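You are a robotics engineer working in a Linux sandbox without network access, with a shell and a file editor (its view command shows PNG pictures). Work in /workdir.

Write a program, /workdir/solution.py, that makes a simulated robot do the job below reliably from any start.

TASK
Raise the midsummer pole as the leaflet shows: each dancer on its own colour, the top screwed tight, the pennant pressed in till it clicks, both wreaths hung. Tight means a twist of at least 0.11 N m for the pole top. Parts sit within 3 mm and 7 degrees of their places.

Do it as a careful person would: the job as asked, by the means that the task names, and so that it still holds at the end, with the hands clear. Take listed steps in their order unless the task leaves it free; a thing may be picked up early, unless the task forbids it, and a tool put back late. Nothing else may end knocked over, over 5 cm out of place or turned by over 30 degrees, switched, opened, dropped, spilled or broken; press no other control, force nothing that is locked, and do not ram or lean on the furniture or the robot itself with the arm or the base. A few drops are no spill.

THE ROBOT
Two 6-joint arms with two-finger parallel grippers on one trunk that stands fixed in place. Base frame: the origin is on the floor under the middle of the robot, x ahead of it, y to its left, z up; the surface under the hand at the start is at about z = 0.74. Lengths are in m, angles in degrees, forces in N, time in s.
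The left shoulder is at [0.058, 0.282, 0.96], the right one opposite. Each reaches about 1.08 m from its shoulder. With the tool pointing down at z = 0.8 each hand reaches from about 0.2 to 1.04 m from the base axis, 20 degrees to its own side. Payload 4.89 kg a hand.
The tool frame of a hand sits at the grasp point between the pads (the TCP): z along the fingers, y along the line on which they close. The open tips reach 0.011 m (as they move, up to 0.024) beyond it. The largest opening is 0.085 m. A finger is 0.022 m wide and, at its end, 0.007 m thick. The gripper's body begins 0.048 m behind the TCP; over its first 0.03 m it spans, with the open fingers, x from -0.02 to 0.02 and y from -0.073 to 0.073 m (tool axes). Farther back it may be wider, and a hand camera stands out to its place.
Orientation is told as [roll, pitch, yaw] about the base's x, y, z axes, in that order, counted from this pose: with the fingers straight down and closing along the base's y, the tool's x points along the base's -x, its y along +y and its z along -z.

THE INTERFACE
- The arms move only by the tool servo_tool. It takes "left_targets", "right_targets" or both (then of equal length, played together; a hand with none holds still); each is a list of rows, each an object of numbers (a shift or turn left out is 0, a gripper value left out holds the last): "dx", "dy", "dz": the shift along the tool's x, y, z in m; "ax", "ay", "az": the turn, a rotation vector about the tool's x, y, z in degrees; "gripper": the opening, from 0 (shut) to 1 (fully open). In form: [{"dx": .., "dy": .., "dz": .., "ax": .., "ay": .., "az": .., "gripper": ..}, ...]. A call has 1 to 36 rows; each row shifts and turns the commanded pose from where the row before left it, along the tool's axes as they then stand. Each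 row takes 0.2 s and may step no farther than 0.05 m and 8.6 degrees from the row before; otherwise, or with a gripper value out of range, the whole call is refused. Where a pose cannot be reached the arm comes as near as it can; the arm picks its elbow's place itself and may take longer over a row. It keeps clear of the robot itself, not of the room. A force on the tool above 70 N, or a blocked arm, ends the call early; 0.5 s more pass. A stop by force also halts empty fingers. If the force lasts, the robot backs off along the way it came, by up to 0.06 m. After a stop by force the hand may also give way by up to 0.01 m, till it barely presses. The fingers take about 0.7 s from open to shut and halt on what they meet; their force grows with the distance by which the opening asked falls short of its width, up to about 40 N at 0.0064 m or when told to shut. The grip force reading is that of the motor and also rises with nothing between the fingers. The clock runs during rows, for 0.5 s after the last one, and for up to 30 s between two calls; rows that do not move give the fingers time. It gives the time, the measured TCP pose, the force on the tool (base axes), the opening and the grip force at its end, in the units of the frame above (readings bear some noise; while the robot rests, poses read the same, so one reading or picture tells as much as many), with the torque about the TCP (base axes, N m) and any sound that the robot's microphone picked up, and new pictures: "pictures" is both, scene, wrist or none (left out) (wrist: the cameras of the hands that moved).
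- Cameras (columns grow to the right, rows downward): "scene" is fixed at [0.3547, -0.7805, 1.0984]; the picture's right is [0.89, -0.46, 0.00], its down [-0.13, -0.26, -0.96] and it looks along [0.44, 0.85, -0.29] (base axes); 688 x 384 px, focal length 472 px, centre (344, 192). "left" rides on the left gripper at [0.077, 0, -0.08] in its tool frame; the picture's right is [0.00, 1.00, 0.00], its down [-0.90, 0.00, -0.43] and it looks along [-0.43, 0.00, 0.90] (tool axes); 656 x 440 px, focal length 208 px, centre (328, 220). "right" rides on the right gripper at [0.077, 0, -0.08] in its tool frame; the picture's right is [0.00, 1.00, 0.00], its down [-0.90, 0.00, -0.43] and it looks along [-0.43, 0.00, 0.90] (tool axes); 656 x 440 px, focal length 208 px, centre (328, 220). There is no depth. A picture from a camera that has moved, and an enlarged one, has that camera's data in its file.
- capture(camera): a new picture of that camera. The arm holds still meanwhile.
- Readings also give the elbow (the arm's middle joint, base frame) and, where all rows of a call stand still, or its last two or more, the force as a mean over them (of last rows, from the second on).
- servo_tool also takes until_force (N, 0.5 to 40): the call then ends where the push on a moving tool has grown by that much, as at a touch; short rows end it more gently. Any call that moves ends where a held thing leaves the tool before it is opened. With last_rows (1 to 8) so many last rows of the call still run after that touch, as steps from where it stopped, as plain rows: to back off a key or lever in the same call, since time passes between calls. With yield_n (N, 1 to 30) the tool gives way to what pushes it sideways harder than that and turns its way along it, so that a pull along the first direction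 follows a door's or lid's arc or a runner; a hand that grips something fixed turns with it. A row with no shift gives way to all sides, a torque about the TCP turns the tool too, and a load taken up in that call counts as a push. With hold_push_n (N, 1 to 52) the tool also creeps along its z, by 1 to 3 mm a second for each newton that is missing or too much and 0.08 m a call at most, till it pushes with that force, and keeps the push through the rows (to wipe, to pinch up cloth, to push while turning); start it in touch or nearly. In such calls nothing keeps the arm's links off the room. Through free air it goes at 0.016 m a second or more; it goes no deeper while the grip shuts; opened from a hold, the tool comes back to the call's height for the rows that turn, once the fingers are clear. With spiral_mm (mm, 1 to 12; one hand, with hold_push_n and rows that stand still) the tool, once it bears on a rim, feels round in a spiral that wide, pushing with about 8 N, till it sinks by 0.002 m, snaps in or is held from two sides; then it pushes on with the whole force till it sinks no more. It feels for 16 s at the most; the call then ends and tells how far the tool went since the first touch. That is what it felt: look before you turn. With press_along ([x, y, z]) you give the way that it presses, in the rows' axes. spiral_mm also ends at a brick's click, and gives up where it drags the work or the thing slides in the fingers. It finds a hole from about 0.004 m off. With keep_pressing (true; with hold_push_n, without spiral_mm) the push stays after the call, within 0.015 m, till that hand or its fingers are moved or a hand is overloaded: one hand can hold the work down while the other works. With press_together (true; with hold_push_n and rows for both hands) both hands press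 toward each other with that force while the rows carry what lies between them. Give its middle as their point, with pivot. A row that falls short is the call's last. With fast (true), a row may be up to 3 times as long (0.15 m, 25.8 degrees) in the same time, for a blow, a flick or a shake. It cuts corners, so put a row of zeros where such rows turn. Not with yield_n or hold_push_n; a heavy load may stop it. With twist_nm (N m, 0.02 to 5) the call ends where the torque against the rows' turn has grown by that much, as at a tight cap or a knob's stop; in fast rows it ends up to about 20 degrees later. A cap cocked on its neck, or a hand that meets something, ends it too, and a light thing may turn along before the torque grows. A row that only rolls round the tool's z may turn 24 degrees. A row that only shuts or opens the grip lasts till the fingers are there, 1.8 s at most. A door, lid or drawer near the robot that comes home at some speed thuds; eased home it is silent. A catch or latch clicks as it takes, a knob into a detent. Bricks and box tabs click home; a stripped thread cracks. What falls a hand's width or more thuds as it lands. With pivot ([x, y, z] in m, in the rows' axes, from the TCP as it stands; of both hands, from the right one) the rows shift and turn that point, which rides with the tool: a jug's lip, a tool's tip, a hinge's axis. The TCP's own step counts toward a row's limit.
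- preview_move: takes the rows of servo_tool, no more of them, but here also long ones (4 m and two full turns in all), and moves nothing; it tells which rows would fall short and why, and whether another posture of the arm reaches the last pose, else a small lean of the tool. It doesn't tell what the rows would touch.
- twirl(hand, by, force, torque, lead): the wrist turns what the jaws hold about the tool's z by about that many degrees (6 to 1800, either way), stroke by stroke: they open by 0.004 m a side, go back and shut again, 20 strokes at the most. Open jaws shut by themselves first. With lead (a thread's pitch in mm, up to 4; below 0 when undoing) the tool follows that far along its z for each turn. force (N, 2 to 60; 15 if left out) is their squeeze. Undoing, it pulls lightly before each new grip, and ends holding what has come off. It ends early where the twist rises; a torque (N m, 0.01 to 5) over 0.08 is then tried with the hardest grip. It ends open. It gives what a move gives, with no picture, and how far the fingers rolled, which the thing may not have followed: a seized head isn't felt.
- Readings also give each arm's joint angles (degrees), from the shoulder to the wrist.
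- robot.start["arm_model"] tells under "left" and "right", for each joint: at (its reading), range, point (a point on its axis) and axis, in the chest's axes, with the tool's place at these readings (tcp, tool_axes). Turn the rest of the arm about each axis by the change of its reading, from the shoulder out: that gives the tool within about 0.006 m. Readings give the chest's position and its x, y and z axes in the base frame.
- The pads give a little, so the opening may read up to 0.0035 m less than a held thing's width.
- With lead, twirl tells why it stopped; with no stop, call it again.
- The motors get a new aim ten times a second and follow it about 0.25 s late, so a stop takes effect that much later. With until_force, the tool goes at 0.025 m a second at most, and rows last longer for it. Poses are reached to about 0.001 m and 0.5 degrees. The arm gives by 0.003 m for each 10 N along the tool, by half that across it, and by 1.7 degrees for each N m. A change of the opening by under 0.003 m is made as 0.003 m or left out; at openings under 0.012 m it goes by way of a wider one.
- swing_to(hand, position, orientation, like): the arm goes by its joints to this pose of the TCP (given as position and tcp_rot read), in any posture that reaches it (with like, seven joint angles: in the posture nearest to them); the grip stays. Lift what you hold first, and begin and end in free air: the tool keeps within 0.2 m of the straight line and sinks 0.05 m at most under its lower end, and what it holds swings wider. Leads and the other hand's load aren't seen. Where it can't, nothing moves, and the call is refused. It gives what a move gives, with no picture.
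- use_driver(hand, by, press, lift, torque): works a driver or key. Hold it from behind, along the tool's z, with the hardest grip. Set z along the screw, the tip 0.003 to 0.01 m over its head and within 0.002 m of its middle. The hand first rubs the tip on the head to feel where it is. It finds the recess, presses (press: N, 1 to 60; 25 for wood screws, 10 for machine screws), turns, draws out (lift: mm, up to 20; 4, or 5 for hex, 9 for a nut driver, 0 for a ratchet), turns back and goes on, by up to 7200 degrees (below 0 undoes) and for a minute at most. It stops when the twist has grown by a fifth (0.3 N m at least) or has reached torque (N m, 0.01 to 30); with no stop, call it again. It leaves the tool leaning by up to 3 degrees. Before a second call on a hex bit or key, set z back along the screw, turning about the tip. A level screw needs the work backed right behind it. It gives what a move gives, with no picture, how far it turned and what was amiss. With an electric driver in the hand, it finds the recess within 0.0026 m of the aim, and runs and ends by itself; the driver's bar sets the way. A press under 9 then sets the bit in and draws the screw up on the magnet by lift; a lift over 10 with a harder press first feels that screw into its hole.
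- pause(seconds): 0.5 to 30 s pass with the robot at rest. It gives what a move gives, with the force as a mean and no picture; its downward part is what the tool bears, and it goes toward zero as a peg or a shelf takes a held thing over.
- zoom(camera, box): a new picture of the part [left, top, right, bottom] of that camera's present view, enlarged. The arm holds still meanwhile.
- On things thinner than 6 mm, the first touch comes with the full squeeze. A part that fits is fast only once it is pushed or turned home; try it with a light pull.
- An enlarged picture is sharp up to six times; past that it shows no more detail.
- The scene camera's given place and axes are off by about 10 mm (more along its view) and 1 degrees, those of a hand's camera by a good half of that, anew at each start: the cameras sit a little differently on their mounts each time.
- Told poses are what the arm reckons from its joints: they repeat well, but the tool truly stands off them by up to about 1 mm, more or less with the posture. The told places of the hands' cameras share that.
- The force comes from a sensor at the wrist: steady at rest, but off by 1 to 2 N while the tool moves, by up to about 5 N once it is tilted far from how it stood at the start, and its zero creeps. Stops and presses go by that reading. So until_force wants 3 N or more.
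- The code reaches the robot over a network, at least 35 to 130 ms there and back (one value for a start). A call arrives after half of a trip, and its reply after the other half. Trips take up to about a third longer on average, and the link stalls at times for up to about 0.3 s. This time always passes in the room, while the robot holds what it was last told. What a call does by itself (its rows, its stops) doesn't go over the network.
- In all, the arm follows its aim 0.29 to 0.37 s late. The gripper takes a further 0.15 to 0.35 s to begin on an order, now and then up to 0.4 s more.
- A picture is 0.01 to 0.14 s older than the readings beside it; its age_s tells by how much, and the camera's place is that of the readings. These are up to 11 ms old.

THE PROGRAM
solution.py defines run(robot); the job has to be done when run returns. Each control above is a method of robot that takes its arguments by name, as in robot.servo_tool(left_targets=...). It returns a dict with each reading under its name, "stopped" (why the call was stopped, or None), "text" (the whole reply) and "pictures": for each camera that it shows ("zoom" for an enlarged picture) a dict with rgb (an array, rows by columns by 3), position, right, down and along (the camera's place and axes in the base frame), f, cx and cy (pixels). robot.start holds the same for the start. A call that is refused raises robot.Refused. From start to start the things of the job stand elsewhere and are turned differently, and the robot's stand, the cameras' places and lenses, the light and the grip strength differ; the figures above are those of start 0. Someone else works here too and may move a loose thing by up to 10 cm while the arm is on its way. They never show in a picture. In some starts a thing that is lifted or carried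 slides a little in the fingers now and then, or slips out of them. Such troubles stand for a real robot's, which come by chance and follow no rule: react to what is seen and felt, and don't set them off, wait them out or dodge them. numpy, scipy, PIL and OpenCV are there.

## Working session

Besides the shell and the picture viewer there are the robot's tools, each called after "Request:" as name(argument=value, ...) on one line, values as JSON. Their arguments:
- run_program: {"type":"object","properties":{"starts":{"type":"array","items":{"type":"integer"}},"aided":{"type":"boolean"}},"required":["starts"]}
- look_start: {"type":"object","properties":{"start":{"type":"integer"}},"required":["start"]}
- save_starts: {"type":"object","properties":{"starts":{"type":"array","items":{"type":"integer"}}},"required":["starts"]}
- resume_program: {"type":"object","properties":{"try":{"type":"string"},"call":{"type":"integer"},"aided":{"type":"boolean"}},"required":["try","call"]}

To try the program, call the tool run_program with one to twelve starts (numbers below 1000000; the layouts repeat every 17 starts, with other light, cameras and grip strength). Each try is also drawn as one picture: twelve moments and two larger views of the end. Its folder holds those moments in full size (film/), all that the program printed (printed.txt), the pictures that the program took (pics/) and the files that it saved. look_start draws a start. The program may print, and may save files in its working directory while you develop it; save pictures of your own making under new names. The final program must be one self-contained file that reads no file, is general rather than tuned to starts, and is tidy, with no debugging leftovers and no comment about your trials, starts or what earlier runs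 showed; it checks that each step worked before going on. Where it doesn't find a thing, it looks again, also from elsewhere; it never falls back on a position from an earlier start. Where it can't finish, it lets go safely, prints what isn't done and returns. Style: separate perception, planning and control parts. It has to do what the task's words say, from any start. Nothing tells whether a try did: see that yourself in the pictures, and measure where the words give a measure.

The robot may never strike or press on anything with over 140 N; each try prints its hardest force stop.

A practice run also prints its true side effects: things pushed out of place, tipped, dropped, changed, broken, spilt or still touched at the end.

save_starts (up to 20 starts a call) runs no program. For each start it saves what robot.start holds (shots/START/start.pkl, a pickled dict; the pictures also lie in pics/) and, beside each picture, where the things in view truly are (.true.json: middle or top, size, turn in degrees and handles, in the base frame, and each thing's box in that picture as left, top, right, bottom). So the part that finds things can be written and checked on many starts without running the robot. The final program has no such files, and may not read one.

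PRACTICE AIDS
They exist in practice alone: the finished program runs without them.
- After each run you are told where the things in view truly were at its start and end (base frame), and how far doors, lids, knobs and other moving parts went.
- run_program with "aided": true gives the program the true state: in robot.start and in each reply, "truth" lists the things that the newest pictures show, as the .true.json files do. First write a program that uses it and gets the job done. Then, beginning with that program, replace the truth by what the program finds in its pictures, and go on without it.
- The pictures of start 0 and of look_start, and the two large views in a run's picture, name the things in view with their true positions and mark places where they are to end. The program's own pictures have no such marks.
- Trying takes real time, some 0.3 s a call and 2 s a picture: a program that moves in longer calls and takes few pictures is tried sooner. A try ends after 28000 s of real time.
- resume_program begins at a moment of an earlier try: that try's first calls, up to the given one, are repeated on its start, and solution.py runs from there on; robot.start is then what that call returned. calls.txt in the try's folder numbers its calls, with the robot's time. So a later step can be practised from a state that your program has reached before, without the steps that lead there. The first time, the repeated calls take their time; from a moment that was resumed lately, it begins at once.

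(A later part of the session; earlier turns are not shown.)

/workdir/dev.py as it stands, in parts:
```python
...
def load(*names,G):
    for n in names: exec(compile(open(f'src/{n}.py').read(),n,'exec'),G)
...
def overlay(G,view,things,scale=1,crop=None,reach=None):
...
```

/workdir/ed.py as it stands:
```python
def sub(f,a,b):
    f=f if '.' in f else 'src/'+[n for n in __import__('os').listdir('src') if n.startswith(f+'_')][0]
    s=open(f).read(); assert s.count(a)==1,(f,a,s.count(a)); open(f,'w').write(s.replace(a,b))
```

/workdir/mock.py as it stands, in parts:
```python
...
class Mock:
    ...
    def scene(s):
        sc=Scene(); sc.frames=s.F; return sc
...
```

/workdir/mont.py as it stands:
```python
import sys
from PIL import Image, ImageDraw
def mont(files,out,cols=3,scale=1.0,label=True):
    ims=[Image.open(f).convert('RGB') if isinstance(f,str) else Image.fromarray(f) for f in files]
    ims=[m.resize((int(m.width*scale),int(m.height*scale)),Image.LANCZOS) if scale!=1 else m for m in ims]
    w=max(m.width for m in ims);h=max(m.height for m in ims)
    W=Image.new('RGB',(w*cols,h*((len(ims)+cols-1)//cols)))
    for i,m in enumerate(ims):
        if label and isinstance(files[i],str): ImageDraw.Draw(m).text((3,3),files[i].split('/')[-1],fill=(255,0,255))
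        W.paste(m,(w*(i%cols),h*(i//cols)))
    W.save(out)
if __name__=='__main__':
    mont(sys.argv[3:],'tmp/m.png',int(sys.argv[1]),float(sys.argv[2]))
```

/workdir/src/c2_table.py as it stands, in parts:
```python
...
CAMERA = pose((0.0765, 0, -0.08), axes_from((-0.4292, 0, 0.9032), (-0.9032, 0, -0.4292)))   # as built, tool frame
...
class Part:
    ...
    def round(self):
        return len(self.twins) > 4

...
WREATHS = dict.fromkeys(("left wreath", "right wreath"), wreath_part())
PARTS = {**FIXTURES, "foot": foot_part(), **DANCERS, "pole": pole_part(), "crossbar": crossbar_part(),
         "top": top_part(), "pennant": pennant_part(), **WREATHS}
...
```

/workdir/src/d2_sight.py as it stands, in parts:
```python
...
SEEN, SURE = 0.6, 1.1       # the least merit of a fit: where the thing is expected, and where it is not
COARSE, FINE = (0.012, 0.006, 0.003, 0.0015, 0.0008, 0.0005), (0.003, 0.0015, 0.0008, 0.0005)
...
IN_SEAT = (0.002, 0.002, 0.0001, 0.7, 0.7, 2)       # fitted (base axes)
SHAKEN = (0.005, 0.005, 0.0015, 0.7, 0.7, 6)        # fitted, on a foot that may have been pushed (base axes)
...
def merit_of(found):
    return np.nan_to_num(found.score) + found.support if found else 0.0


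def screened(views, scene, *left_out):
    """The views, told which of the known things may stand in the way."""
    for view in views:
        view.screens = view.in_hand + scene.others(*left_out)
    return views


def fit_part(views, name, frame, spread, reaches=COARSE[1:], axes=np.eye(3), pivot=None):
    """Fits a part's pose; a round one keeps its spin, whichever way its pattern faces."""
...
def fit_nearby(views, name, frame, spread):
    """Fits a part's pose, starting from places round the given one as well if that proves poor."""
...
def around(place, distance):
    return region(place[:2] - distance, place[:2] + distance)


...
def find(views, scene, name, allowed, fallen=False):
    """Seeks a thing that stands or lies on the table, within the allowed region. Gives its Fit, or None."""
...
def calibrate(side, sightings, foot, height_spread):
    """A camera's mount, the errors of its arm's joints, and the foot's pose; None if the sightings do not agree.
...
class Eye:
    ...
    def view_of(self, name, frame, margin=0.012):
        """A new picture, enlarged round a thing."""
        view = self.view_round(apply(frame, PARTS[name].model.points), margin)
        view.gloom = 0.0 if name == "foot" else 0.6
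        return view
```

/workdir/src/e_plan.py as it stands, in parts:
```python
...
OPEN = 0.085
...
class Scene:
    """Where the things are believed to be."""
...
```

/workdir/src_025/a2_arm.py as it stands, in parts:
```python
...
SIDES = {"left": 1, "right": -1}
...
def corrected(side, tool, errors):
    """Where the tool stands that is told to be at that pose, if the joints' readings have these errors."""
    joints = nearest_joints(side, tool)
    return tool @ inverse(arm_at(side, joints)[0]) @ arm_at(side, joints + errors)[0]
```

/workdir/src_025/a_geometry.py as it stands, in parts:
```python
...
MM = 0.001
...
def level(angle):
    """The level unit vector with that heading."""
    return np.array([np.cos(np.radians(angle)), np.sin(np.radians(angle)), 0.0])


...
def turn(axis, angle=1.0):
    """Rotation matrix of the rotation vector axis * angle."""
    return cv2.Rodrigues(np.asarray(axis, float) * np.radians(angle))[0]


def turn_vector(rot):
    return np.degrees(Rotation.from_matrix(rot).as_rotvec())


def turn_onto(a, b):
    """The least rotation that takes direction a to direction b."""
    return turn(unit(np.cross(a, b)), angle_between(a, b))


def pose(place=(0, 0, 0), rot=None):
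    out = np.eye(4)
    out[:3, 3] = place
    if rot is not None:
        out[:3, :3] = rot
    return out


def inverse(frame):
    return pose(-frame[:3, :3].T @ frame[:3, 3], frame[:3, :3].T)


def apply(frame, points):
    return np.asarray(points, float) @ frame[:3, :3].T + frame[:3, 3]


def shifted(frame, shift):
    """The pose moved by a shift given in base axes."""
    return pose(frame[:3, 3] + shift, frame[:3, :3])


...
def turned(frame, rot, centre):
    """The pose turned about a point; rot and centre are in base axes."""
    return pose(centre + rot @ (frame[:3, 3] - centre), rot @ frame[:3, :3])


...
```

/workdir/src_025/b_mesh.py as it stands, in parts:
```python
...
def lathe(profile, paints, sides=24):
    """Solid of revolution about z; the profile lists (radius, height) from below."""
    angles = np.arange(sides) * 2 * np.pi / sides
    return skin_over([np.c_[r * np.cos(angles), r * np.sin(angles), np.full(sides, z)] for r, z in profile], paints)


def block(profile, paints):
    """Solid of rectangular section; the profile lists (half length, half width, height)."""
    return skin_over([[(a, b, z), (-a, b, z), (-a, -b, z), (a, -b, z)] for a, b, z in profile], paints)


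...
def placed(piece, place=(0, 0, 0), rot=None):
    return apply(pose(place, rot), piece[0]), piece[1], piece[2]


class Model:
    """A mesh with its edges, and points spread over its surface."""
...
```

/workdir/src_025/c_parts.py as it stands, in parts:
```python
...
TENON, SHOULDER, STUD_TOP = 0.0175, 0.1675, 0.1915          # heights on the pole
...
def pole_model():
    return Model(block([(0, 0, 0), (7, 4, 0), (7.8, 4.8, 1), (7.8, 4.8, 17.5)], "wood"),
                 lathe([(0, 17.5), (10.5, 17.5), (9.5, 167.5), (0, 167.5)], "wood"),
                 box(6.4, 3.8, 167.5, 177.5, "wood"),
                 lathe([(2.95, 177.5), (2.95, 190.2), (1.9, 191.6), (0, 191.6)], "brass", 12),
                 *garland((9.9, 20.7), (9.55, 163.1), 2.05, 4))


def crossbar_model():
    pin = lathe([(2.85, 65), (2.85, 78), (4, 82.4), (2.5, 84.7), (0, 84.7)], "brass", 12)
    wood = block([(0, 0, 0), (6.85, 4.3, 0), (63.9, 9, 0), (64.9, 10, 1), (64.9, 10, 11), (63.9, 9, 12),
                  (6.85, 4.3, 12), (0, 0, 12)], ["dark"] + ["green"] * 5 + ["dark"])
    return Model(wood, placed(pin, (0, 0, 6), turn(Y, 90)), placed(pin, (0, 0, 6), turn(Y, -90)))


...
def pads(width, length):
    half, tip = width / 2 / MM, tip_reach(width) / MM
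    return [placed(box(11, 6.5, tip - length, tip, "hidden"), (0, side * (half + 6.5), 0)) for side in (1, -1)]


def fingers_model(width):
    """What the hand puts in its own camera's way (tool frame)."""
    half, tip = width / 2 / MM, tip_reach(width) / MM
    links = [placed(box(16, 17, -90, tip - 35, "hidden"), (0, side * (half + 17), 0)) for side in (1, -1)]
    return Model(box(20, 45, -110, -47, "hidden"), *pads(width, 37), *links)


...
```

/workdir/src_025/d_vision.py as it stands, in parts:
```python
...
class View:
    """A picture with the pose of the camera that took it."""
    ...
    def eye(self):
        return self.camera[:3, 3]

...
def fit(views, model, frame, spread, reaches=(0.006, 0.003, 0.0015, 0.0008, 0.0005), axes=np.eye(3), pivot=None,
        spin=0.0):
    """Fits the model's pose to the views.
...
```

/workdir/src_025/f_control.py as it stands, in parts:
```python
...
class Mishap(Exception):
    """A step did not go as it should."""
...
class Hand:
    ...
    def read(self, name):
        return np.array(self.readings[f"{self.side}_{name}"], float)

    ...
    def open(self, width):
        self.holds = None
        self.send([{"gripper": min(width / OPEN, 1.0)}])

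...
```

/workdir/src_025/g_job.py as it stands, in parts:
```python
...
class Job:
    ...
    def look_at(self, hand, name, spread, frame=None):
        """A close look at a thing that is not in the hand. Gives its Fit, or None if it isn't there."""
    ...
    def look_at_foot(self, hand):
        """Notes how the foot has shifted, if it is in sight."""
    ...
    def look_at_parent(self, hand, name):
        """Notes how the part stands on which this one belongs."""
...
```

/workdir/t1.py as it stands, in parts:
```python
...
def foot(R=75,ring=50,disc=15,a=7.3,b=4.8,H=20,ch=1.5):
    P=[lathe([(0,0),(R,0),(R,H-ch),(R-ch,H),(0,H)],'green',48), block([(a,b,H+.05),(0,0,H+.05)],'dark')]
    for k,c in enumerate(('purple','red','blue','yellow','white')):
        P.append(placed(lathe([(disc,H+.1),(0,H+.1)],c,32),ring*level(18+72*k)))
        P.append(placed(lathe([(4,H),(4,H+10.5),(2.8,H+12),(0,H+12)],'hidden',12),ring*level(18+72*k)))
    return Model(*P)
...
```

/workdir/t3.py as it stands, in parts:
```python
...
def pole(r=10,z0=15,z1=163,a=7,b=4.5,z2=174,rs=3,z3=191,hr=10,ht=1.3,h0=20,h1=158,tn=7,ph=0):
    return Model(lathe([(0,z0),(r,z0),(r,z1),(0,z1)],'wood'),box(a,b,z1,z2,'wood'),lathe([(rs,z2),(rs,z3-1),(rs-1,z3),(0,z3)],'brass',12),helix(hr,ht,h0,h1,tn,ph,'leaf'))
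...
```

```bash
cd /workdir && export OMP_NUM_THREADS=1 OPENBLAS_NUM_THREADS=1 && cat > off.py <<'E'
# offline views of a run without log.pkl (told camera poses only)
from vf import *
import json
class Off:
    def __init__(s,name,foot,sets):
        s.dir=f'/workdir/runs/{name}/pics/'; s.mount={h:CAMERA for h in SIDES}; s.errors={h:np.zeros(6) for h in SIDES}; s.colour={}
        for h in SIDES:
            first=sorted(glob.glob(s.dir+'0[01]*_%s.png'%h))[2]; n=int(first.split('/')[-1][:3])-1
            s.colour[h]=np.median(np.array(Image.open(s.dir+'%03d_zoom.png'%n).convert('RGB'))[100:380,130:530].reshape(-1,3),axis=0)
        for k,(h,ns) in enumerate(sets.items()):
            S=[]
            for n in ns:
                v=s.view(n,h,OPEN); sc=Scene(); f=find([v],sc,'foot',around(foot[:3,3],.09))
                f=f and fit_part([v],'foot',f.frame,(.015,.015,.015,2,2,2),COARSE)
                if f and f.support>.4: S.append((v.tool,inverse(v.camera)@f.frame))
            r=calibrate(h,S,foot,.0002)
            if r: s.mount[h],s.errors[h],F=r; d=inverse(CAMERA)@r[0]; print(h,len(S),d[:3,3]*1e3,turn_vector(d[:3,:3]),r[1],F[:3,3]*1e3)
            else: print(h,'no calibration',len(S))
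    def view(s,n,h,opening,kind='zoom'):
        j=json.load(open(s.dir+'%03d_%s.json'%(n,kind))); j['rgb']=np.array(Image.open(s.dir+'%03d_%s.png'%(n,kind)).convert('RGB'))
        rot=Rotation.from_matrix(np.c_[j['right'],j['down'],j['along']]).as_matrix()
        tool=corrected(h,pose(j['position'],rot)@inverse(CAMERA),s.errors[h])
        v=View(j,tool@s.mount[h],s.colour[h]); v.tool,v.side,v.raw=tool,h,j['rgb']; v.in_hand=[(fingers_model(opening),tool)]; v.screens=v.in_hand; v.gloom=.6*(opening<OPEN); return v
if __name__=='__main__':
    print(list(SIDES))
    a,b=SIDES
    O=Off('026_start264',pose((.816,.025,.74),turn(Z,135)),{a:(22,25,28,31,34,37,40),b:(45,48,51,54,57,60,62)})
    pickle.dump(vars(O),open('tmp/off264.pkl','wb'))
E
python off.py
```

```text
['left', 'right']
left 7 [-0.05 -2.31  4.45] [0.26 0.05 0.06] [ 0.    0.03 -0.03 -0.08  0.    0.  ] [815.37  24.36 739.97]
right 7 [ 2.72 -1.2  -2.05] [0.33 0.26 0.02] [0.   0.04 0.01 0.05 0.06 0.  ] [815.74  24.75 740.  ]
```

```bash
cd /workdir && export OMP_NUM_THREADS=1 OPENBLAS_NUM_THREADS=1 && cat > t41.py <<'E'
from off import *
O=Off.__new__(Off); vars(O).update(pickle.load(open('tmp/off264.pkl','rb')))
foot=pose((.750,.013,.74),turn(Z,90)); base=apply(foot,(0,0,.0045))
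up=pose(base,turn(Z,90))@pose(SHOULDER*Z)
true=turned(up,turn(X,-3.1)@turn(Y,.8),base+.004*Z)
def pins(f): p=apply(f,np.array([(-.08,0,.006),(.08,0,.006)])); return p[np.argsort(p[:,1])]*1e3
print('upright',pins(up)[0],'true end',pins(true)[0])
import inspect as I
pieces=[]
M=Model
def grab(*p): pieces.extend(p); return None
G['Model']=grab; pole_model(); n=len(pieces); crossbar_model(); G['Model']=M
gall=Model(*[placed(p,(0,0,-SHOULDER/MM)) for p in pieces[1:2]+pieces[4:n]],*pieces[n:])
hung=pose((.752,.094,.883-.0056),turn(Z,81))
for n in (672,685,692,695,775,782,786,793,883,891,895,907,929,940):
  for h in SIDES:
    v=O.view(n,h,.056); v.screens=v.in_hand+[(PARTS['left wreath'].model,hung)]
    sc=v.screens; v.screens=sc+[(PARTS['pole'].model,up@pose(-SHOULDER*Z))]
    a=fit_nearby([v],'crossbar',up,SHAKEN)
    b=fit([v],PARTS['crossbar'].model,up,(.003,.003,.0005,2.5,1.5,3),COARSE,pivot=base+.008*Z)
    v.screens=sc
    c=fit([v],gall,up,(.003,.003,.0005,2.5,1.5,3),COARSE,pivot=base+.008*Z)
    print(n,h[0],*['| %s %s %.2f/%.2f'%(np.round(pins(r.frame)[0],1),np.round(turn_vector(r.frame[:3,:3]@up[:3,:3].T),1),r.support,r.proof) for r in (a,b,c)])
E
python t41.py
```

```text
upright [750. -67. 918.] true end [752.37 -57.72 922.06]
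672 l | [746.3 -70.9 918.1] [ 0.   0.2 -2.4] 0.80/0.64 | [746.5 -70.8 917.4] [ 0.3  0.3 -2.3] 0.83/0.63 | [749.6 -69.8 917. ] [ 0.7  0.3 -1.2] 0.31/0.26
672 r | [740.  -67.4 918. ] [-0.3  0.2 -1.9] 0.76/0.60 | [740.8 -66.7 918.5] [-0.4 -1.3 -1.8] 0.69/0.61 | [746.9 -66.5 918.2] [-0.2 -1.   0.6] 0.30/0.39
685 l | [745.1 -64.3 917.4] [-0.2  0.3 -4. ] 0.78/0.67 | [747.7 -64.7 919.5] [-1.1  0.8 -2.7] 0.75/0.56 | [752.2 -68.2 917.5] [ 0.3  0.7 -0.8] 0.28/0.37
685 r | [736.4 -62.3 916.6] [-0.6  0.3 -4. ] 0.77/0.57 | [742.6 -61.1 920.8] [-2.  -0.8 -1.8] 0.67/0.59 | [746.1 -61.5 920.3] [-1.7 -0.8 -0.3] 0.24/0.30
692 l | [745.7 -69.8 917.1] [-0.9  0.2 -3.2] 0.66/0.65 | [748.5 -65.7 919.6] [-1.2  0.9 -3.2] 0.65/0.55 | [752.4 -71.6 915.5] [1.7 0.5 0.6] 0.25/0.27
692 r | [740.5 -59.2 917.6] [-0.1  0.1 -4.4] 0.51/0.53 | [744.1 -61.6 920.5] [-1.8 -0.6 -2.2] 0.53/0.53 | [746.6 -64.4 919.6] [-1.1 -0.5 -0.9] 0.36/0.32
695 l | [747.3 -65.1 918.8] [-0.4  0.  -4.3] 0.56/0.58 | [748.  -65.7 919.4] [-0.9  0.7 -3.6] 0.64/0.60 | [751.2 -73.5 915.5] [1.8 0.3 0.1] 0.35/0.26
695 r | [739.5 -63.1 917.1] [-0.5  0.  -3.8] 0.64/0.63 | [742.6 -62.  920. ] [-1.5 -0.5 -2.9] 0.66/0.65 | [749.9 -65.  919. ] [-0.7 -0.  -0. ] 0.27/0.33
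775 l | [750.8 -72.6 917.5] [-0.2  0.2 -3.6] 0.77/0.66 | [750.7 -70.8 917.3] [ 0.4  1.9 -4.1] 0.77/0.65 | [751.6 -69.5 916.8] [ 0.8  0.4 -0.1] 0.00/0.00
775 r | [745.5 -66.5 917.2] [-0.3  0.1 -3.6] 0.72/0.61 | [747.8 -65.7 919.2] [-1.   0.8 -2.7] 0.79/0.59 | [751.3 -69.  917.3] [ 0.5  0.8 -1.4] 0.33/0.33
782 l | [748.8 -68.5 916.8] [-0.6  0.1 -4.6] 0.62/0.52 | [751.6 -65.7 919.5] [-1.2  1.9 -4. ] 0.57/0.46 | [749.7 -69.3 917.2] [ 0.5  0.  -0.4] 0.21/0.24
782 r | [745.6 -65.  918.5] [-0.2 -0.  -4.9] 0.53/0.48 | [748.1 -60.8 921. ] [-2.3  0.5 -3. ] 0.53/0.51 | [748.8 -69.8 917.2] [ 0.5 -0.7  0.3] 0.40/0.32
786 l | [752.3 -72.2 917.4] [-0.1  0.2 -3.4] 0.77/0.68 | [752.2 -70.3 917.2] [ 0.5  2.1 -3.9] 0.73/0.54 | [752.2 -69.6 916.9] [0.8 0.4 0.4] 0.09/0.14
786 r | [747.1 -66.4 917.2] [-0.3  0.1 -3.2] 0.67/0.60 | [749.3 -65.5 919.3] [-0.9  0.8 -2.5] 0.58/0.60 | [750.6 -69.9 917. ] [ 0.6  0.7 -2. ] 0.31/0.42
793 l | [755.  -74.  917.8] [-0.3 -0.  -2.9] 0.67/0.67 | [754.5 -70.5 916.3] [1.2 1.  0.2] 0.26/0.26 | [749.4 -66.3 918.3] [-0.2 -0.  -0.3] 0.00/0.00
793 r | [750.  -66.3 918.2] [-0.3 -0.  -3.2] 0.60/0.60 | [750.7 -66.4 919. ] [-0.7  1.1 -2.8] 0.61/0.56 | [752.2 -73.  915.9] [1.5 0.2 0.2] 0.30/0.21
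883 l | [749.1 -72.3 917.2] [-0.5  0.1 -4.3] 0.74/0.67 | [751.1 -68.3 918.4] [-0.4  2.1 -4.3] 0.73/0.56 | [750.1 -67.  917.8] [ 0.1 -0.   0.2] 0.14/0.23
883 r | [742.8 -66.7 916.9] [-0.4  0.2 -4.4] 0.82/0.71 | [747.  -65.3 919.9] [-1.6  0.8 -2.7] 0.78/0.53 | [751.4 -66.3 918.7] [-0.5  0.7 -1.1] 0.24/0.25
891 l | [749.5 -64.6 918.2] [-0.1 -0.  -0.7] 0.24/0.24 | [752.1 -62.2 921. ] [-2.2  1.8 -3.7] 0.60/0.57 | [749.9 -72.2 916. ] [ 1.3  0.1 -1. ] 0.21/0.22
891 r | [741.4 -68.2 917.8] [-0.3  0.1 -6. ] 0.33/0.27 | [747.5 -59.7 922.4] [-3.5  0.4 -2.2] 0.78/0.75 | [746.  -61.3 920.9] [-2.1  0.3 -3.5] 0.37/0.30
895 l | [749.7 -68.1 916.9] [-0.3  0.3 -3.8] 0.75/0.61 | [752.5 -67.1 919. ] [-0.9  1.9 -3. ] 0.76/0.61 | [750.1 -69.9 916.8] [ 0.8  0.1 -0.1] 0.20/0.25
895 r | [743.7 -64.5 916.8] [-0.4  0.2 -3.6] 0.76/0.65 | [748.5 -63.7 920.4] [-2.   0.6 -1.5] 0.82/0.69 | [746.6 -65.8 919.2] [-0.8  0.1 -2.9] 0.47/0.40
907 l | [749.4 -66.  917.3] [-0.5  0.2 -3.8] 0.79/0.65 | [752.3 -65.  919.5] [-1.2  1.5 -2.9] 0.78/0.60 | [751.5 -68.3 918.2] [-0.1  1.5 -3.6] 0.41/0.35
907 r | [743.9 -62.3 917.2] [-0.5  0.1 -3.4] 0.76/0.59 | [747.7 -62.8 920.7] [-2.1  0.3 -1.7] 0.79/0.77 | [747.9 -62.5 920.8] [-2.1  0.2 -1.6] 0.44/0.52
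929 l | [749.5 -64.9 917. ] [-0.5  0.2 -3.6] 0.75/0.69 | [753.7 -63.1 920.2] [-1.8  1.5 -2. ] 0.79/0.58 | [752.4 -69.2 917.2] [ 0.5  0.7 -1.3] 0.29/0.27
929 r | [743.4 -60.9 916.9] [-0.8  0.1 -3.2] 0.83/0.73 | [749.4 -59.8 921.5] [-2.8  0.4 -0.6] 0.83/0.67 | [749.1 -60.5 921.3] [-2.5 -0.  -0.9] 0.58/0.65
940 l | [750.5 -62.7 916.7] [-0.7  0.  -3.2] 0.80/0.72 | [755.7 -62.1 920.7] [-2.2  1.7 -1.2] 0.74/0.71 | [752.7 -68.5 917.8] [ 0.2  0.7 -0.8] 0.31/0.32
940 r | [744.1 -58.8 916.5] [-0.4  0.3 -3.4] 0.78/0.61 | [751.7 -57.9 922.2] [-3.4  0.3  0.4] 0.75/0.60 | [750.9 -57.8 922. ] [-3.1  0.6 -0.2] 0.77/0.77
```

```bash
cd /workdir && export OMP_NUM_THREADS=1 OPENBLAS_NUM_THREADS=1 && cat > t42.py <<'E'
exec(open('t41.py').read().split('for n in (672')[0])
import time
bare=Model(*[placed(p,(0,0,-SHOULDER/MM)) for p in pieces[1:2]],*pieces[n:])
SP=(.003,.003,.0007,2.5,1.5,2.5); piv=base+.008*Z
def multi(v,M,reaches):
    starts=[turned(up,turn(X,a)@turn(Y,b),piv) for a in (0,1.5,-1.5,3,-3) for b in (0,1.5,-1.5)]
    return sorted((fit([v],M,s,SP,reaches,pivot=piv) for s in starts),key=lambda f:-f.support-f.proof)
def two(v):
    r=multi(v,PARTS['crossbar'].model,COARSE[1:4])[:5]
    return sorted((fit([v],gall,f.frame,SP,COARSE[1:],pivot=piv) for f in r),key=lambda f:-f.support-f.proof)
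ims=[]
for n in (672,685,692,695,775,782,793,883,891,907,940):
    v=O.view(n,'right',.056); v.screens=v.in_hand+[(PARTS['left wreath'].model,hung)]
    t=time.time(); rs=[multi(v,gall,COARSE[1:])[0],multi(v,bare,COARSE[1:])[0],two(v)[0]]
    print(n,*['| %s %s %.2f/%.2f'%(np.round(pins(r.frame)[0],1),np.round(turn_vector(r.frame[:3,:3]@up[:3,:3].T),1),r.support,r.proof) for r in rs],'%.1fs'%(time.time()-t))
    if n in (672,695,783,883,891):
        v.rgb=np.clip(v.rgb,0,9)**.6; ims.append(overlay(G,v,[(gall,max(rs,key=lambda f:f.support).frame)],1,None,None))
mont(ims,'tmp/m.png',2,1)
E
python t42.py
```

```text
upright [750. -67. 918.] true end [752.37 -57.72 922.06]
672 | [746.8 -66.5 918.6] [-0.3 -0.9  0.6] 0.38/0.48 | [746.  -66.8 918.8] [-0.4 -1.   0.3] 0.54/0.61 | [737.9 -70.6 917. ] [ 0.7 -2.  -3. ] 0.51/0.50 4.4s
685 | [744.6 -61.8 920.9] [-2.1 -1.7 -0.8] 0.45/0.55 | [747.9 -61.6 920.7] [-2.  -0.7  0.5] 0.56/0.58 | [739.9 -65.1 919.5] [-1.2 -1.5 -2.7] 0.42/0.56 3.9s
692 | [750.2 -62.9 921.2] [-2.2 -0.   0.6] 0.40/0.44 | [745.2 -63.8 921.6] [-2.7 -0.8 -1. ] 0.60/0.60 | [743.3 -64.7 920.2] [-1.7 -0.8 -2.4] 0.48/0.44 3.0s
695 | [746.1 -62.5 920.3] [-1.8 -1.  -1.1] 0.50/0.49 | [744.4 -64.5 920.9] [-2.4 -1.5 -1.4] 0.65/0.72 | [743.1 -63.1 920.7] [-2.1 -1.1 -2.3] 0.47/0.49 2.8s
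775 | [751.6 -65.3 919.2] [-0.8  1.3 -1. ] 0.33/0.28 | [754.6 -67.9 918.7] [-0.6  0.6  0.4] 0.34/0.44 | [748.  -66.4 919.6] [-1.2  0.8 -2.5] 0.35/0.44 2.9s
782 | [749.4 -71.6 915.7] [ 1.6 -0.3  0.8] 0.43/0.39 | [753.  -64.7 920.3] [-1.6  1.2 -0.8] 0.39/0.38 | [747.3 -64.  920.5] [-2.   0.7 -3.2] 0.43/0.49 3.3s
793 | [750.  -76.8 913.3] [ 3.2 -0.2  0.2] 0.39/0.27 | [753.8 -70.4 917.2] [ 0.6  1.8 -1.7] 0.40/0.40 | [752.3 -70.4 916.8] [ 0.9  2.  -2.5] 0.38/0.46 4.3s
883 | [746.1 -73.9 914.6] [ 2.3 -1.5 -0.1] 0.37/0.28 | [747.8 -68.3 920.1] [-1.9 -0.6 -1.9] 0.77/0.77 | [747.  -67.3 920. ] [-1.7  0.3 -2.6] 0.48/0.56 3.6s
891 | [747.4 -59.6 922.4] [-3.4  0.3 -2.3] 0.50/0.56 | [748.5 -60.3 923.2] [-4.  -0.3 -1.5] 0.78/0.76 | [748.  -60.3 922.9] [-3.9 -0.5 -1.7] 0.63/0.67 3.4s
907 | [748.7 -62.4 921.4] [-2.3  0.5 -1.4] 0.59/0.63 | [749.  -63.1 921.7] [-2.9  0.1 -0.7] 0.84/0.77 | [747.9 -62.6 921.1] [-2.3  0.7 -1.6] 0.64/0.65 3.3s
940 | [751.4 -57.7 922.5] [-3.2  0.9 -0.1] 0.82/0.78 | [751.2 -58.  921.9] [-3.3  0.7  0.2] 0.85/0.86 | [751.5 -57.6 922.5] [-3.4  0.7  0.3] 0.77/0.82 2.7s
```

View /workdir/tmp/m.png

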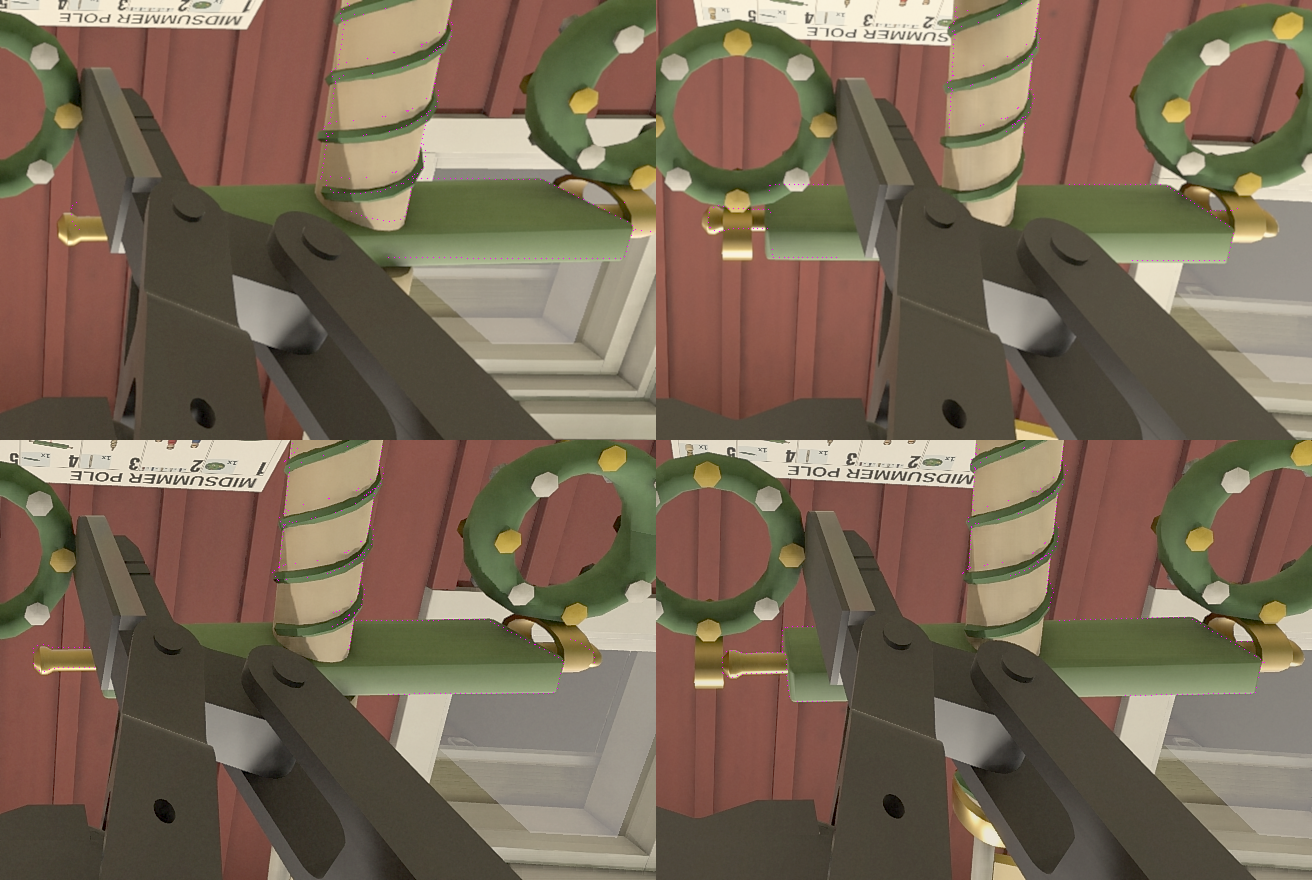

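```bash
cd /workdir && export OMP_NUM_THREADS=1 OPENBLAS_NUM_THREADS=1 && cat > t43.py <<'E'
exec(open('t42.py').read().split('ims=[]')[0])
for n in (627,635,639,647,650,672,685,692,695,775,782,793,796,883):
  out=[]
  for h in SIDES:
    v=O.view(n,h,.056); v.screens=v.in_hand+[(PARTS['left wreath'].model,hung)]*(n>660)
    r=multi(v,bare,COARSE[1:])[0]; out.append('| %s %s %s %.2f/%.2f'%(h[0],np.round(pins(r.frame)[int(n<660)],1),np.round(turn_vector(r.frame[:3,:3]@up[:3,:3].T),1),r.support,r.proof))
  print(n,*out,flush=True)
E
cat > t44.py <<'E'
exec(open('t41.py').read().split("O=Off")[0])
pieces=[]; M=Model
def grab(*p): pieces.extend(p); return None
G['Model']=grab; pole_model(); n=len(pieces); crossbar_model(); G['Model']=M
bare=Model(*[placed(p,(0,0,-SHOULDER/MM)) for p in pieces[1:2]],*pieces[n:])
def pins(f): p=apply(f,np.array([(-.08,0,.006),(.08,0,.006)])); return p[np.argsort(p[:,1])]*1e3
SP=(.003,.003,.0007,2.5,1.5,2.5)
for name in sys.argv[1:]:
    R=Run(name); print(name); up=None
    for f in R.fits:
        if f['name']=='crossbar' and f['spread'][:2]==(.005,.005) and f['spread'][3]==.7:
            v=R.of(f); v.gloom=.6; v.screens=v.in_hand+[(PARTS[n].model,T) for n,T in f['screens'] if n and n!='pole']
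            if up is None: up=f['frame']
            piv=apply(up,(0,0,.0125-.172))
            starts=[turned(up,turn(X,a)@turn(Y,b),piv) for a in (0,1.5,-1.5,3,-3) for b in (0,1.5,-1.5)]
            r=max((fit([v],bare,s,SP,COARSE[1:],pivot=piv) for s in starts),key=lambda f:f.support+f.proof)
            k=int(v.eye[1]>up[1,3])
            print(' ',f['call'],'down' if v.tool[2,2]<-.7 else 'side','old',pins(f['out'])[k],'%.2f'%f['sup'],'new-old',pins(r.frame)[k]-pins(f['out'])[k],turn_vector(r.frame[:3,:3]@up[:3,:3].T),'%.2f/%.2f'%(r.support,r.proof),flush=True)
E
(python t43.py > tmp/o43 2>&1 &) ; python t44.py 019_start18 019_start20 019_start41 025_start10 019_start32; cat tmp/o43
```

```text
019_start18
  446 down old [728.11 100.92 917.74] 0.96 new-old [ 0.04 -0.07 -0.35] [-0.26  0.3  -3.08] 0.97/0.95
  505 side old [728.39 100.37 918.11] 0.55 new-old [-0.9   0.25 -0.75] [-0.1   0.28 -3.17] 0.72/0.78
  512 side old [727.69 100.74 917.79] 0.73 new-old [-0.28  0.09 -0.09] [-0.13  0.38 -2.79] 0.76/0.80
  515 side old [727.97 101.16 918.05] 0.66 new-old [-0.34 -0.26 -0.29] [-0.1   0.32 -2.93] 0.73/0.74
  533 side old [708.91 -57.83 917.62] 0.86 new-old [ 0.59 -0.71  0.11] [-0.28  0.33 -2.82] 0.81/0.70
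  541 side old [708.98 -57.95 917.64] 0.86 new-old [ 0.76 -0.43  0.39] [-0.34  0.38 -2.57] 0.82/0.78
  544 side old [708.68 -58.04 917.51] 0.88 new-old [ 0.84 -0.32  0.98] [-0.47  0.55 -2.76] 0.82/0.80
019_start20
  435 down old [774.35  32.01 917.3 ] 0.96 new-old [ 0.47 -0.02 -1.3 ] [-0.68 -0.23  0.66] 0.95/0.94
  486 side old [776.27  31.62 917.71] 0.88 new-old [-1.41  0.05 -1.03] [-0.16 -0.03  0.43] 0.87/0.89
  490 side old [777.39  31.08 917.73] 0.69 new-old [-0.87  0.23 -0.05] [ 0.41  0.77 -0.47] 0.82/0.80
  493 side old [777.29  31.47 917.72] 0.81 new-old [-0.9   0.41 -0.57] [ 0.26  0.8  -0.57] 0.86/0.80
  515 side old [ 769.87 -128.69  915.97] 0.49 new-old [0.63 0.89 0.62] [-0.66  0.17  0.68] 0.85/0.79
  515 side old [ 769.88 -128.7   915.96] 0.66 new-old [0.62 0.91 0.63] [-0.66  0.17  0.68] 0.85/0.79
  515 side old [ 770.06 -125.11  916.11] 0.76 new-old [ 0.44 -2.69  0.48] [-0.66  0.17  0.68] 0.85/0.79
  515 side old [ 769.97 -125.15  916.12] 0.67 new-old [ 0.53 -2.65  0.47] [-0.66  0.17  0.68] 0.85/0.79
  515 side old [ 769.86 -128.71  915.96] 0.59 new-old [0.64 0.91 0.63] [-0.66  0.17  0.68] 0.85/0.79
  515 side old [ 769.77 -137.36  916.15] 0.44 new-old [0.73 9.56 0.44] [-0.66  0.17  0.68] 0.85/0.79
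  515 side old [ 770.04 -136.96  915.98] 0.29 new-old [0.46 9.16 0.61] [-0.66  0.17  0.68] 0.85/0.79
  522 side old [ 769.39 -125.27  916.  ] 0.65 new-old [ 1.9  -2.23  1.2 ] [-0.74  0.67  0.62] 0.83/0.81
  525 side old [ 769.69 -126.01  916.61] 0.82 new-old [-0.03 -1.55  0.01] [-0.57 -0.25  0.09] 0.87/0.84
019_start41
  430 down old [742.88  49.17 916.93] 0.91 new-old [ 0.04 -0.1  -0.39] [-0.17 -0.07 -2.78] 0.92/0.96
  488 side old [743.24  48.97 917.68] 0.66 new-old [-1.21  0.35 -0.43] [ 0.43  0.27 -2.71] 0.80/0.78
  493 side old [742.84  49.39 917.7 ] 0.79 new-old [-0.95 -0.09 -0.69] [ 0.23  0.06 -2.77] 0.83/0.81
  496 side old [743.15  49.35 917.65] 0.71 new-old [-2.07  0.26 -1.2 ] [ 0.03 -0.27 -2.41] 0.74/0.73
  516 side old [ 737.49 -109.96  916.48] 0.58 new-old [2.07 0.31 1.55] [-0.68  0.9  -1.3 ] 0.73/0.71
  521 side old [ 738.8  -110.14  917.3 ] 0.79 new-old [-0.14  0.17 -0.14] [-0.02  0.64 -2.12] 0.84/0.80
  524 side old [ 738.1  -110.45  917.28] 0.92 new-old [-0.42 -0.02 -0.36] [ 0.06  0.53 -2.54] 0.85/0.80
025_start10
  327 down old [752.15  80.64 913.84] 0.91 new-old [-0.41 -0.07  1.09] [0.01 0.47 0.41] 0.95/0.96
  444 side old [747.23  79.99 913.94] 0.85 new-old [ 2.4  -0.63  2.2 ] [0.75 0.58 1.29] 0.82/0.79
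  452 side old [748.27  79.92 914.59] 0.79 new-old [ 1.59 -0.4   1.6 ] [0.8  0.6  1.13] 0.83/0.81
  455 side old [747.    79.76 914.28] 0.80 new-old [ 1.59 -0.35  1.5 ] [0.63 0.08 1.64] 0.80/0.72
  474 side old [752.19 -79.98 915.3 ] 0.92 new-old [-0.53  0.07 -0.29] [0.3  0.08 1.97] 0.90/0.92
  481 side old [752.9  -80.33 915.81] 0.86 new-old [-1.09  0.11 -0.78] [0.48 0.26 1.77] 0.84/0.84
  484 side old [750.69 -80.52 914.6 ] 0.92 new-old [0.24 0.49 0.28] [ 0.42 -0.35  1.6 ] 0.89/0.82
019_start32
  497 down old [720.52 102.21 917.98] 0.95 new-old [ 0.04  0.02 -0.08] [-0.14  0.12 -0.7 ] 0.95/0.95
  551 side old [720.22 102.15 918.22] 1.00 new-old [-1.19  0.06 -0.74] [-0.18 -0.01 -0.48] 0.92/0.93
  558 side old [720.11 102.37 918.28] 0.90 new-old [-1.15 -0.11 -0.77] [-0.19 -0.06 -0.4 ] 0.90/0.88
  561 side old [720.5  102.62 918.6 ] 0.86 new-old [-1.88 -0.6  -1.28] [-0.22 -0.1  -0.32] 0.86/0.81
  582 side old [726.83 -57.06 917.8 ] 0.86 new-old [-0.49 -0.09  0.08] [-0.12  0.01 -0.59] 0.87/0.81
  586 side old [726.39 -57.63 917.91] 0.83 new-old [-0.27 -0.1  -0.29] [-0.1  -0.12 -0.58] 0.84/0.81
  589 side old [725.71 -57.44 917.65] 0.94 new-old [0.1  0.   0.05] [-0.13  0.19 -0.63] 0.88/0.85
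upright [750. -67. 918.] true end [752.37 -57.72 922.06]
627 | l [752.3  84.3 921.4] [ 2.6 -0.2 -2.2] 0.36/0.35 | r [747.7  84.3 920.9] [ 2.2 -1.8 -2.1] 0.39/0.41
635 | l [746.5  81.7 922.9] [ 3.8 -1.3  0. ] 0.27/0.23 | r [746.1  89.6 919.5] [ 1.1 -1.7 -0.8] 0.22/0.21
639 | l [753.   84.  921.4] [ 2.6 -0.1 -2.8] 0.34/0.31 | r [748.9  83.9 921.3] [ 2.4 -1.7 -2.9] 0.37/0.39
647 | l [747.4  83.3 921.9] [ 3.  -1.2 -0.5] 0.35/0.35 | r [747.3  84.  921.7] [ 2.7 -1.8 -2.4] 0.40/0.42
650 | l [747.9  81.7 922.9] [ 3.7 -1.3 -1. ] 0.30/0.28 | r [748.3  82.8 921.8] [ 3.  -1.9 -3. ] 0.41/0.42
672 | l [748.  -70.1 917.2] [ 0.6  0.2 -1.7] 0.44/0.40 | r [746.  -66.8 918.8] [-0.4 -1.   0.3] 0.54/0.61
685 | l [755.8 -65.6 919.8] [-1.4  1.2  0.7] 0.46/0.44 | r [747.9 -61.6 920.7] [-2.  -0.7  0.5] 0.56/0.58
692 | l [754.6 -70.5 917. ] [ 0.6  1.8 -1. ] 0.40/0.39 | r [745.2 -63.8 921.6] [-2.7 -0.8 -1. ] 0.60/0.60
695 | l [755.6 -65.9 918.6] [-0.6  1.9 -0.4] 0.31/0.32 | r [744.4 -64.5 920.9] [-2.4 -1.5 -1.4] 0.65/0.72
775 | l [754.2 -69.9 916.5] [ 1.   2.4 -2.8] 0.36/0.30 | r [754.6 -67.9 918.7] [-0.6  0.6  0.4] 0.34/0.44
782 | l [755.7 -55.4 923. ] [-3.9  2.1 -1.6] 0.25/0.23 | r [753.  -64.7 920.3] [-1.6  1.2 -0.8] 0.39/0.38
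793 | l [753.1 -73.8 915. ] [2.1 0.6 0.1] 0.21/0.22 | r [753.8 -70.4 917.2] [ 0.6  1.8 -1.7] 0.40/0.40
796 | l [755.5 -70.6 916.3] [1.1 1.7 0.1] 0.15/0.16 | r [751.3 -66.3 919.1] [-0.8  1.7 -2.6] 0.41/0.48
883 | l [753.3 -67.8 918.2] [-0.2  2.4 -3.4] 0.40/0.31 | r [747.8 -68.3 920.1] [-1.9 -0.6 -1.9] 0.77/0.77
```

```bash
cd /workdir && export OMP_NUM_THREADS=1 OPENBLAS_NUM_THREADS=1 && cat > t45.py <<'E'
exec(open('t42.py').read().split('ims=[]')[0])
h=sys.argv[1]; ims=[]
for n in (627,639,650,672,685,695,775,793):
    v=O.view(n,h,.056); v.screens=v.in_hand+[(PARTS['left wreath'].model,hung)]*(n>660)
    S=[shifted(turned(up,turn(X,a),piv),(x,y,0)) for x in (-.014,-.007,0,.007) for y in (-.007,0,.007) for a in (0,-2,2)]
    r=max((fit([v],bare,s,(.005,.005,.0007,2.5,1.5,4),COARSE[1:],pivot=apply(s,(0,0,-.16))) for s in S),key=lambda f:f.support+f.proof)
    print(n,h[0],'pin',np.round(pins(r.frame)[int(n<660)],1),'base',apply(r.frame,(0,0,-.15))*1e3,np.round(turn_vector(r.frame[:3,:3]@up[:3,:3].T),1),'%.2f/%.2f'%(r.support,r.proof),flush=True)
E
(python t45.py left > tmp/o45 2>&1 &) ; python t45.py right; sleep 3; cat tmp/o45
```

```text
upright [750. -67. 918.] true end [752.37 -57.72 922.06]
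627 r pin [743.9  80.6 918. ] base [743.42   1.15 761.76] [0.2 0.3 0.3] 0.63/0.67
639 r pin [745.   80.3 918.4] base [743.14   1.24 761.9 ] [ 0.3  0.4 -0.4] 0.60/0.65
650 r pin [740.7  80.6 920.4] base [741.08   5.45 762.01] [1.7 0.3 1. ] 0.60/0.61
672 r pin [741.1 -70.7 920.3] base [741.48   4.36 761.82] [-1.8  0.2 -0.7] 0.79/0.73
685 r pin [741.8 -66.3 922.2] base [739.96   3.94 761.57] [-3.5  1.1 -0.8] 0.84/0.74
695 r pin [744.1 -66.3 921.4] base [742.29   5.6  761.56] [-2.9  1.1 -0.9] 0.80/0.79
775 r pin [749.3 -69.7 920.9] base [751.07   3.72 761.7 ] [-2.4 -0.  -1.3] 0.79/0.79
793 r pin [752.8 -70.1 921.3] base [750.14   2.14 761.57] [-2.8  1.2 -0.6] 0.80/0.75
upright [750. -67. 918.] true end [752.37 -57.72 922.06]
627 l pin [747.6  80.  919.1] base [746.11   2.44 761.87] [0.9 0.8 0.4] 0.74/0.70
639 l pin [748.2  79.9 918.9] base [746.24   2.09 761.78] [ 0.8  0.7 -0.1] 0.74/0.66
650 l pin [749.   78.  919.3] base [746.86   0.94 761.86] [ 1.1  0.7 -0.3] 0.66/0.58
672 l pin [747.6 -75.5 919.2] base [747.95   1.33 761.62] [-1.1  0.3 -0.9] 0.73/0.70
685 l pin [748.4 -70.  921.2] base [749.57   2.51 761.56] [-2.7  0.2 -1.2] 0.85/0.88
695 l pin [749.8 -70.4 921.2] base [751.19   1.85 761.45] [-2.8  0.  -1.1] 0.80/0.80
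775 l pin [753.3 -75.2 920.3] base [758.09   0.01 761.98] [-1.7 -0.7 -2.1] 0.72/0.61
793 l pin [757.8 -74.7 921.1] base [757.99  -0.77 762.17] [-2.2  0.5 -1.2] 0.72/0.66
```

```bash
cd /workdir && export OMP_NUM_THREADS=1 OPENBLAS_NUM_THREADS=1 && python - <<'E'
from ed import sub
sub('c','''def pole_model():
    return Model(block([(0, 0, 0), (7, 4, 0), (7.8, 4.8, 1), (7.8, 4.8, 17.5)], "wood"),
                 lathe([(0, 17.5), (10.5, 17.5), (9.5, 167.5), (0, 167.5)], "wood"),
''','''def shaft():
    return lathe([(0, 17.5), (10.5, 17.5), (9.5, 167.5), (0, 167.5)], "wood")


def pole_model():
    return Model(block([(0, 0, 0), (7, 4, 0), (7.8, 4.8, 1), (7.8, 4.8, 17.5)], "wood"), shaft(),
''')
sub('c','def crossbar_model():','def crossbar_model(*attached):')
sub('c','placed(pin, (0, 0, 6), turn(Y, -90)))\n\n\ndef top_model','placed(pin, (0, 0, 6), turn(Y, -90)), *attached)\n\n\ndef top_model')
sub('c','''SLIT = Model(*pads(0.004, 34))      # all that hides a thing as thin as the pennant
''','''SLIT = Model(*pads(0.004, 34))      # all that hides a thing as thin as the pennant
CROSS = crossbar_model(placed(shaft(), (0, 0, -SHOULDER / MM)))     # the crossbar on the pole's shaft
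''')
sub('d2','''SHAKEN = (0.005, 0.005, 0.0015, 0.7, 0.7, 6)        # fitted, on a foot that may have been pushed (base axes)
''','''SWAYED = (0.003, 0.003, 0.0007, 2.5, 1.5, 2.5)      # leaning in the slot of a foot that may be pushed (base axes)
''')
sub('d2','''def region(low, high):''','''def fit_cross(views, frame):
    """Fits the crossbar's pose together with the pole's, which has play to lean in its slot."""
    def worth(found):
        return found.support + found.proof

    pivot = apply(frame, (TENON / 2 - SHOULDER) * Z)
    upright, fits = turned(frame, turn_onto(frame[:3, 2], Z), pivot), []
    for shift in [np.zeros(3)] + [0.007 * level(angle) for angle in range(0, 360, 60)]:
        for along, across in itertools.product((0, 1.5, -1.5, 3, -3), (0,) if shift.any() else (0, 1.5, -1.5)):
            start = shifted(turned(upright, turn(frame[:3, 1], along) @ turn(frame[:3, 0], across), pivot), shift)
            fits.append(fit(views, CROSS, start, SWAYED, COARSE[1:], pivot=pivot + shift))
        if max(map(worth, fits)) > 1.35:
            break
    return max(fits, key=worth)


def region(low, high):''')
sub('g','''        parent = PARTS[name].parent
        if parent == "foot":
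            return self.look_at_foot(hand)
        found = self.look_at(hand, parent, SHAKEN if name in WREATHS else IN_SEAT)
        if name in WREATHS and not (found and found.proof > 0.5):
            raise Mishap("the crossbar is not where it was")
        if found:
            self.scene.frames[parent] = found.frame
''','''        parent = PARTS[name].parent
        if parent == "foot":
            return self.look_at_foot(hand)
        found = self.look_at_cross(hand) if name in WREATHS else self.look_at(hand, parent, IN_SEAT)
        if found:
            self.scene.frames[parent] = found.frame
        return found

    def look_at_cross(self, hand):
        """A close look at the crossbar on the pole. Gives its Fit, or None if it isn't plainly there."""
        frame = self.scene.frames["crossbar"]
        views = screened([self.eyes[hand.side].view_of("crossbar", frame)], self.scene, "crossbar", "pole")
        found = fit_cross(views, frame)
        return found if found.proof > 0.5 and merit_of(found) > SEEN else None
''')
sub('g','''        found = self.look_at(hand, "crossbar", SHAKEN)
        return (found.frame - self.scene.frames["crossbar"])[:3, 3] @ way if found and found.proof > 0.45 else np.inf
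''','''        found = self.look_at_cross(hand)
        return (found.frame - self.scene.frames["crossbar"])[:3, 3] @ way if found else np.inf
''')
sub('g','''            if name != "crossbar":
                self.look_at_parent(hand, name)
''','''            if name != "crossbar" and not self.look_at_parent(hand, name) and name in WREATHS:
                raise Mishap("the crossbar is not where it was")
''')
sub('g','''        if part.parent == "foot":
            self.look_at_foot(hand)
        seat = part''','''        if part.parent in ("foot", "crossbar"):
            self.look_at_parent(hand, name)
        seat = part''')
sub('g','''        self.look_at_parent(hand, "left wreath")
        found = self''','''        if not self.look_at_parent(hand, "left wreath"):
            raise Mishap("the crossbar is not where it was")
        found = self''')
E
grep -n "SHAKEN" src/*.py dev_tail.py; grep -n "fit_nearby" src/*.py; sed -n 1,112p src/a_geometry.py | grep -n "def \|\"\"\""
```

```text
dev_tail.py:60:        _fitnote({SHAKEN: 'shaken', KEYED: 'keyed', ON_LEVEL: 'level', IN_SEAT: 'seat', SLID: 'slid', ANYHOW: 'any'}.get(tuple(spread), 'firm'), name, frame, r, axes)
src/d2_sight.py:43:def fit_nearby(views, name, frame, spread):
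src/g_job.py:177:        found = fit_nearby(screened([view], self.scene, name), name, frame, spread)
1:"""Raises the midsummer pole: dancers, pole, crossbar, top, pennant, wreaths."""
21:def norm(v):
25:def unit(v):
29:def wrap(angle, period=360.0):
33:def heading(v):
37:def level(angle):
38:    """The level unit vector with that heading."""
42:def angle_between(a, b):
46:def turn(axis, angle=1.0):
47:    """Rotation matrix of the rotation vector axis * angle."""
51:def turn_vector(rot):
55:def turn_onto(a, b):
56:    """The least rotation that takes direction a to direction b."""
60:def pose(place=(0, 0, 0), rot=None):
68:def inverse(frame):
72:def apply(frame, points):
76:def shifted(frame, shift):
77:    """The pose moved by a shift given in base axes."""
81:def backed(tool, distance):
82:    """The pose moved back along its own z."""
86:def turned(frame, rot, centre):
87:    """The pose turned about a point; rot and centre are in base axes."""
91:def gap(a, b):
92:    """Distance and angle between two poses."""
96:def between(a, b, share):
97:    """The pose that lies that share of the straight way from a to b."""
102:def axes_from(z, y):
103:    """Right-handed axes with this z, and a y as near to the given one as may be."""
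109:def tool_axes(yaw, lean=0.0):
110:    """Tool pointing down, leaning away from its camera's side by lean."""
```

```bash
cd /workdir && for s in 138 102; do P=runs/026_start$s/pics; ls $P | grep png | sort -n | tr '\n' ' ' | sed 's/.png//g; s/_zoom//g' | cut -c1-2000; echo; echo; done
```

```text
000_left 000_right 000_scene 001_left 002_right 006 007_right 009 010_right 014 015_left 018 019_left 022 025 028 031 034 037 040 046 050 053 056 059 063 067 074 084 088 095 096 099 100 109 110 113 124 129 138 139 141 142 151 152 155 157 169 173 181 182 186 187 196 197 201 212 217 226 227 229 230 236 237 240 242 253 257 264 265 268 269 278 279 282 293 297 304 309 313 320 325 332 339 340 342 343 353 354 357 364 365_right 369 370_right 375 376_left 379 380_left 384 387 390 393 395 396_right 399 400_right 405 406_left 410 411_left 414 416 418 421 429 430 432 435 443 450 456 457_left 460 461 469 476 477 483 543 544 545 551 557 558 560 561 569 573 574_right 576 577_right 581 582_left 584 585_left 587 589 591 594 606 607_right 610 611_right 616 617_left 620 621_left 624 627 629 632 642 643_right 646 647_right 652 653_left 655 656_left 659 661 663 666 674 675_left 677 678 686 690 697 698 700 701 709 714 728 735 742 743 745 746 753 756 760 763 772 773 775 776 784 787 791 795 796_right 799 800_right 805 806_left 808 809_left 


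000_left 000_right 000_scene 001_left 002_right 006 007_right 009 010_right 015 016_left 019 020_left 023 026 029 032 035 038 041 046 049 052 055 058 061 064 069 079 084 092 093 096 097 106 107 110 112 114 127 134 140 141 144 145 151 152 155 166 171 179 180 182 183 190 191 195 205 211 219 220 222 223 229 230 233 244 246 248 260 267 279 280_right 283 284_right 288 289_left 292 293_left 297 299 301 304 316 317_right 320 321_right 325 326_left 328 329_left 332 334 341 342_right 345 346_right 350 351_left 353 354_left 358 365 370 373 381 382 384 385 390 391 394 396 407 410 417 423 429 435 436 438 439 447 448 451 459 460 462 464 473 479 487 488_left 490 491 500 505 506 512 576 577 578 583 590 591 593 594 602 608 620 623 629 630 632 633 640 643 650 653 660 661 663 664 669 672 677 681 682_right 686 687_right 691 692_left 694 695_left 
```

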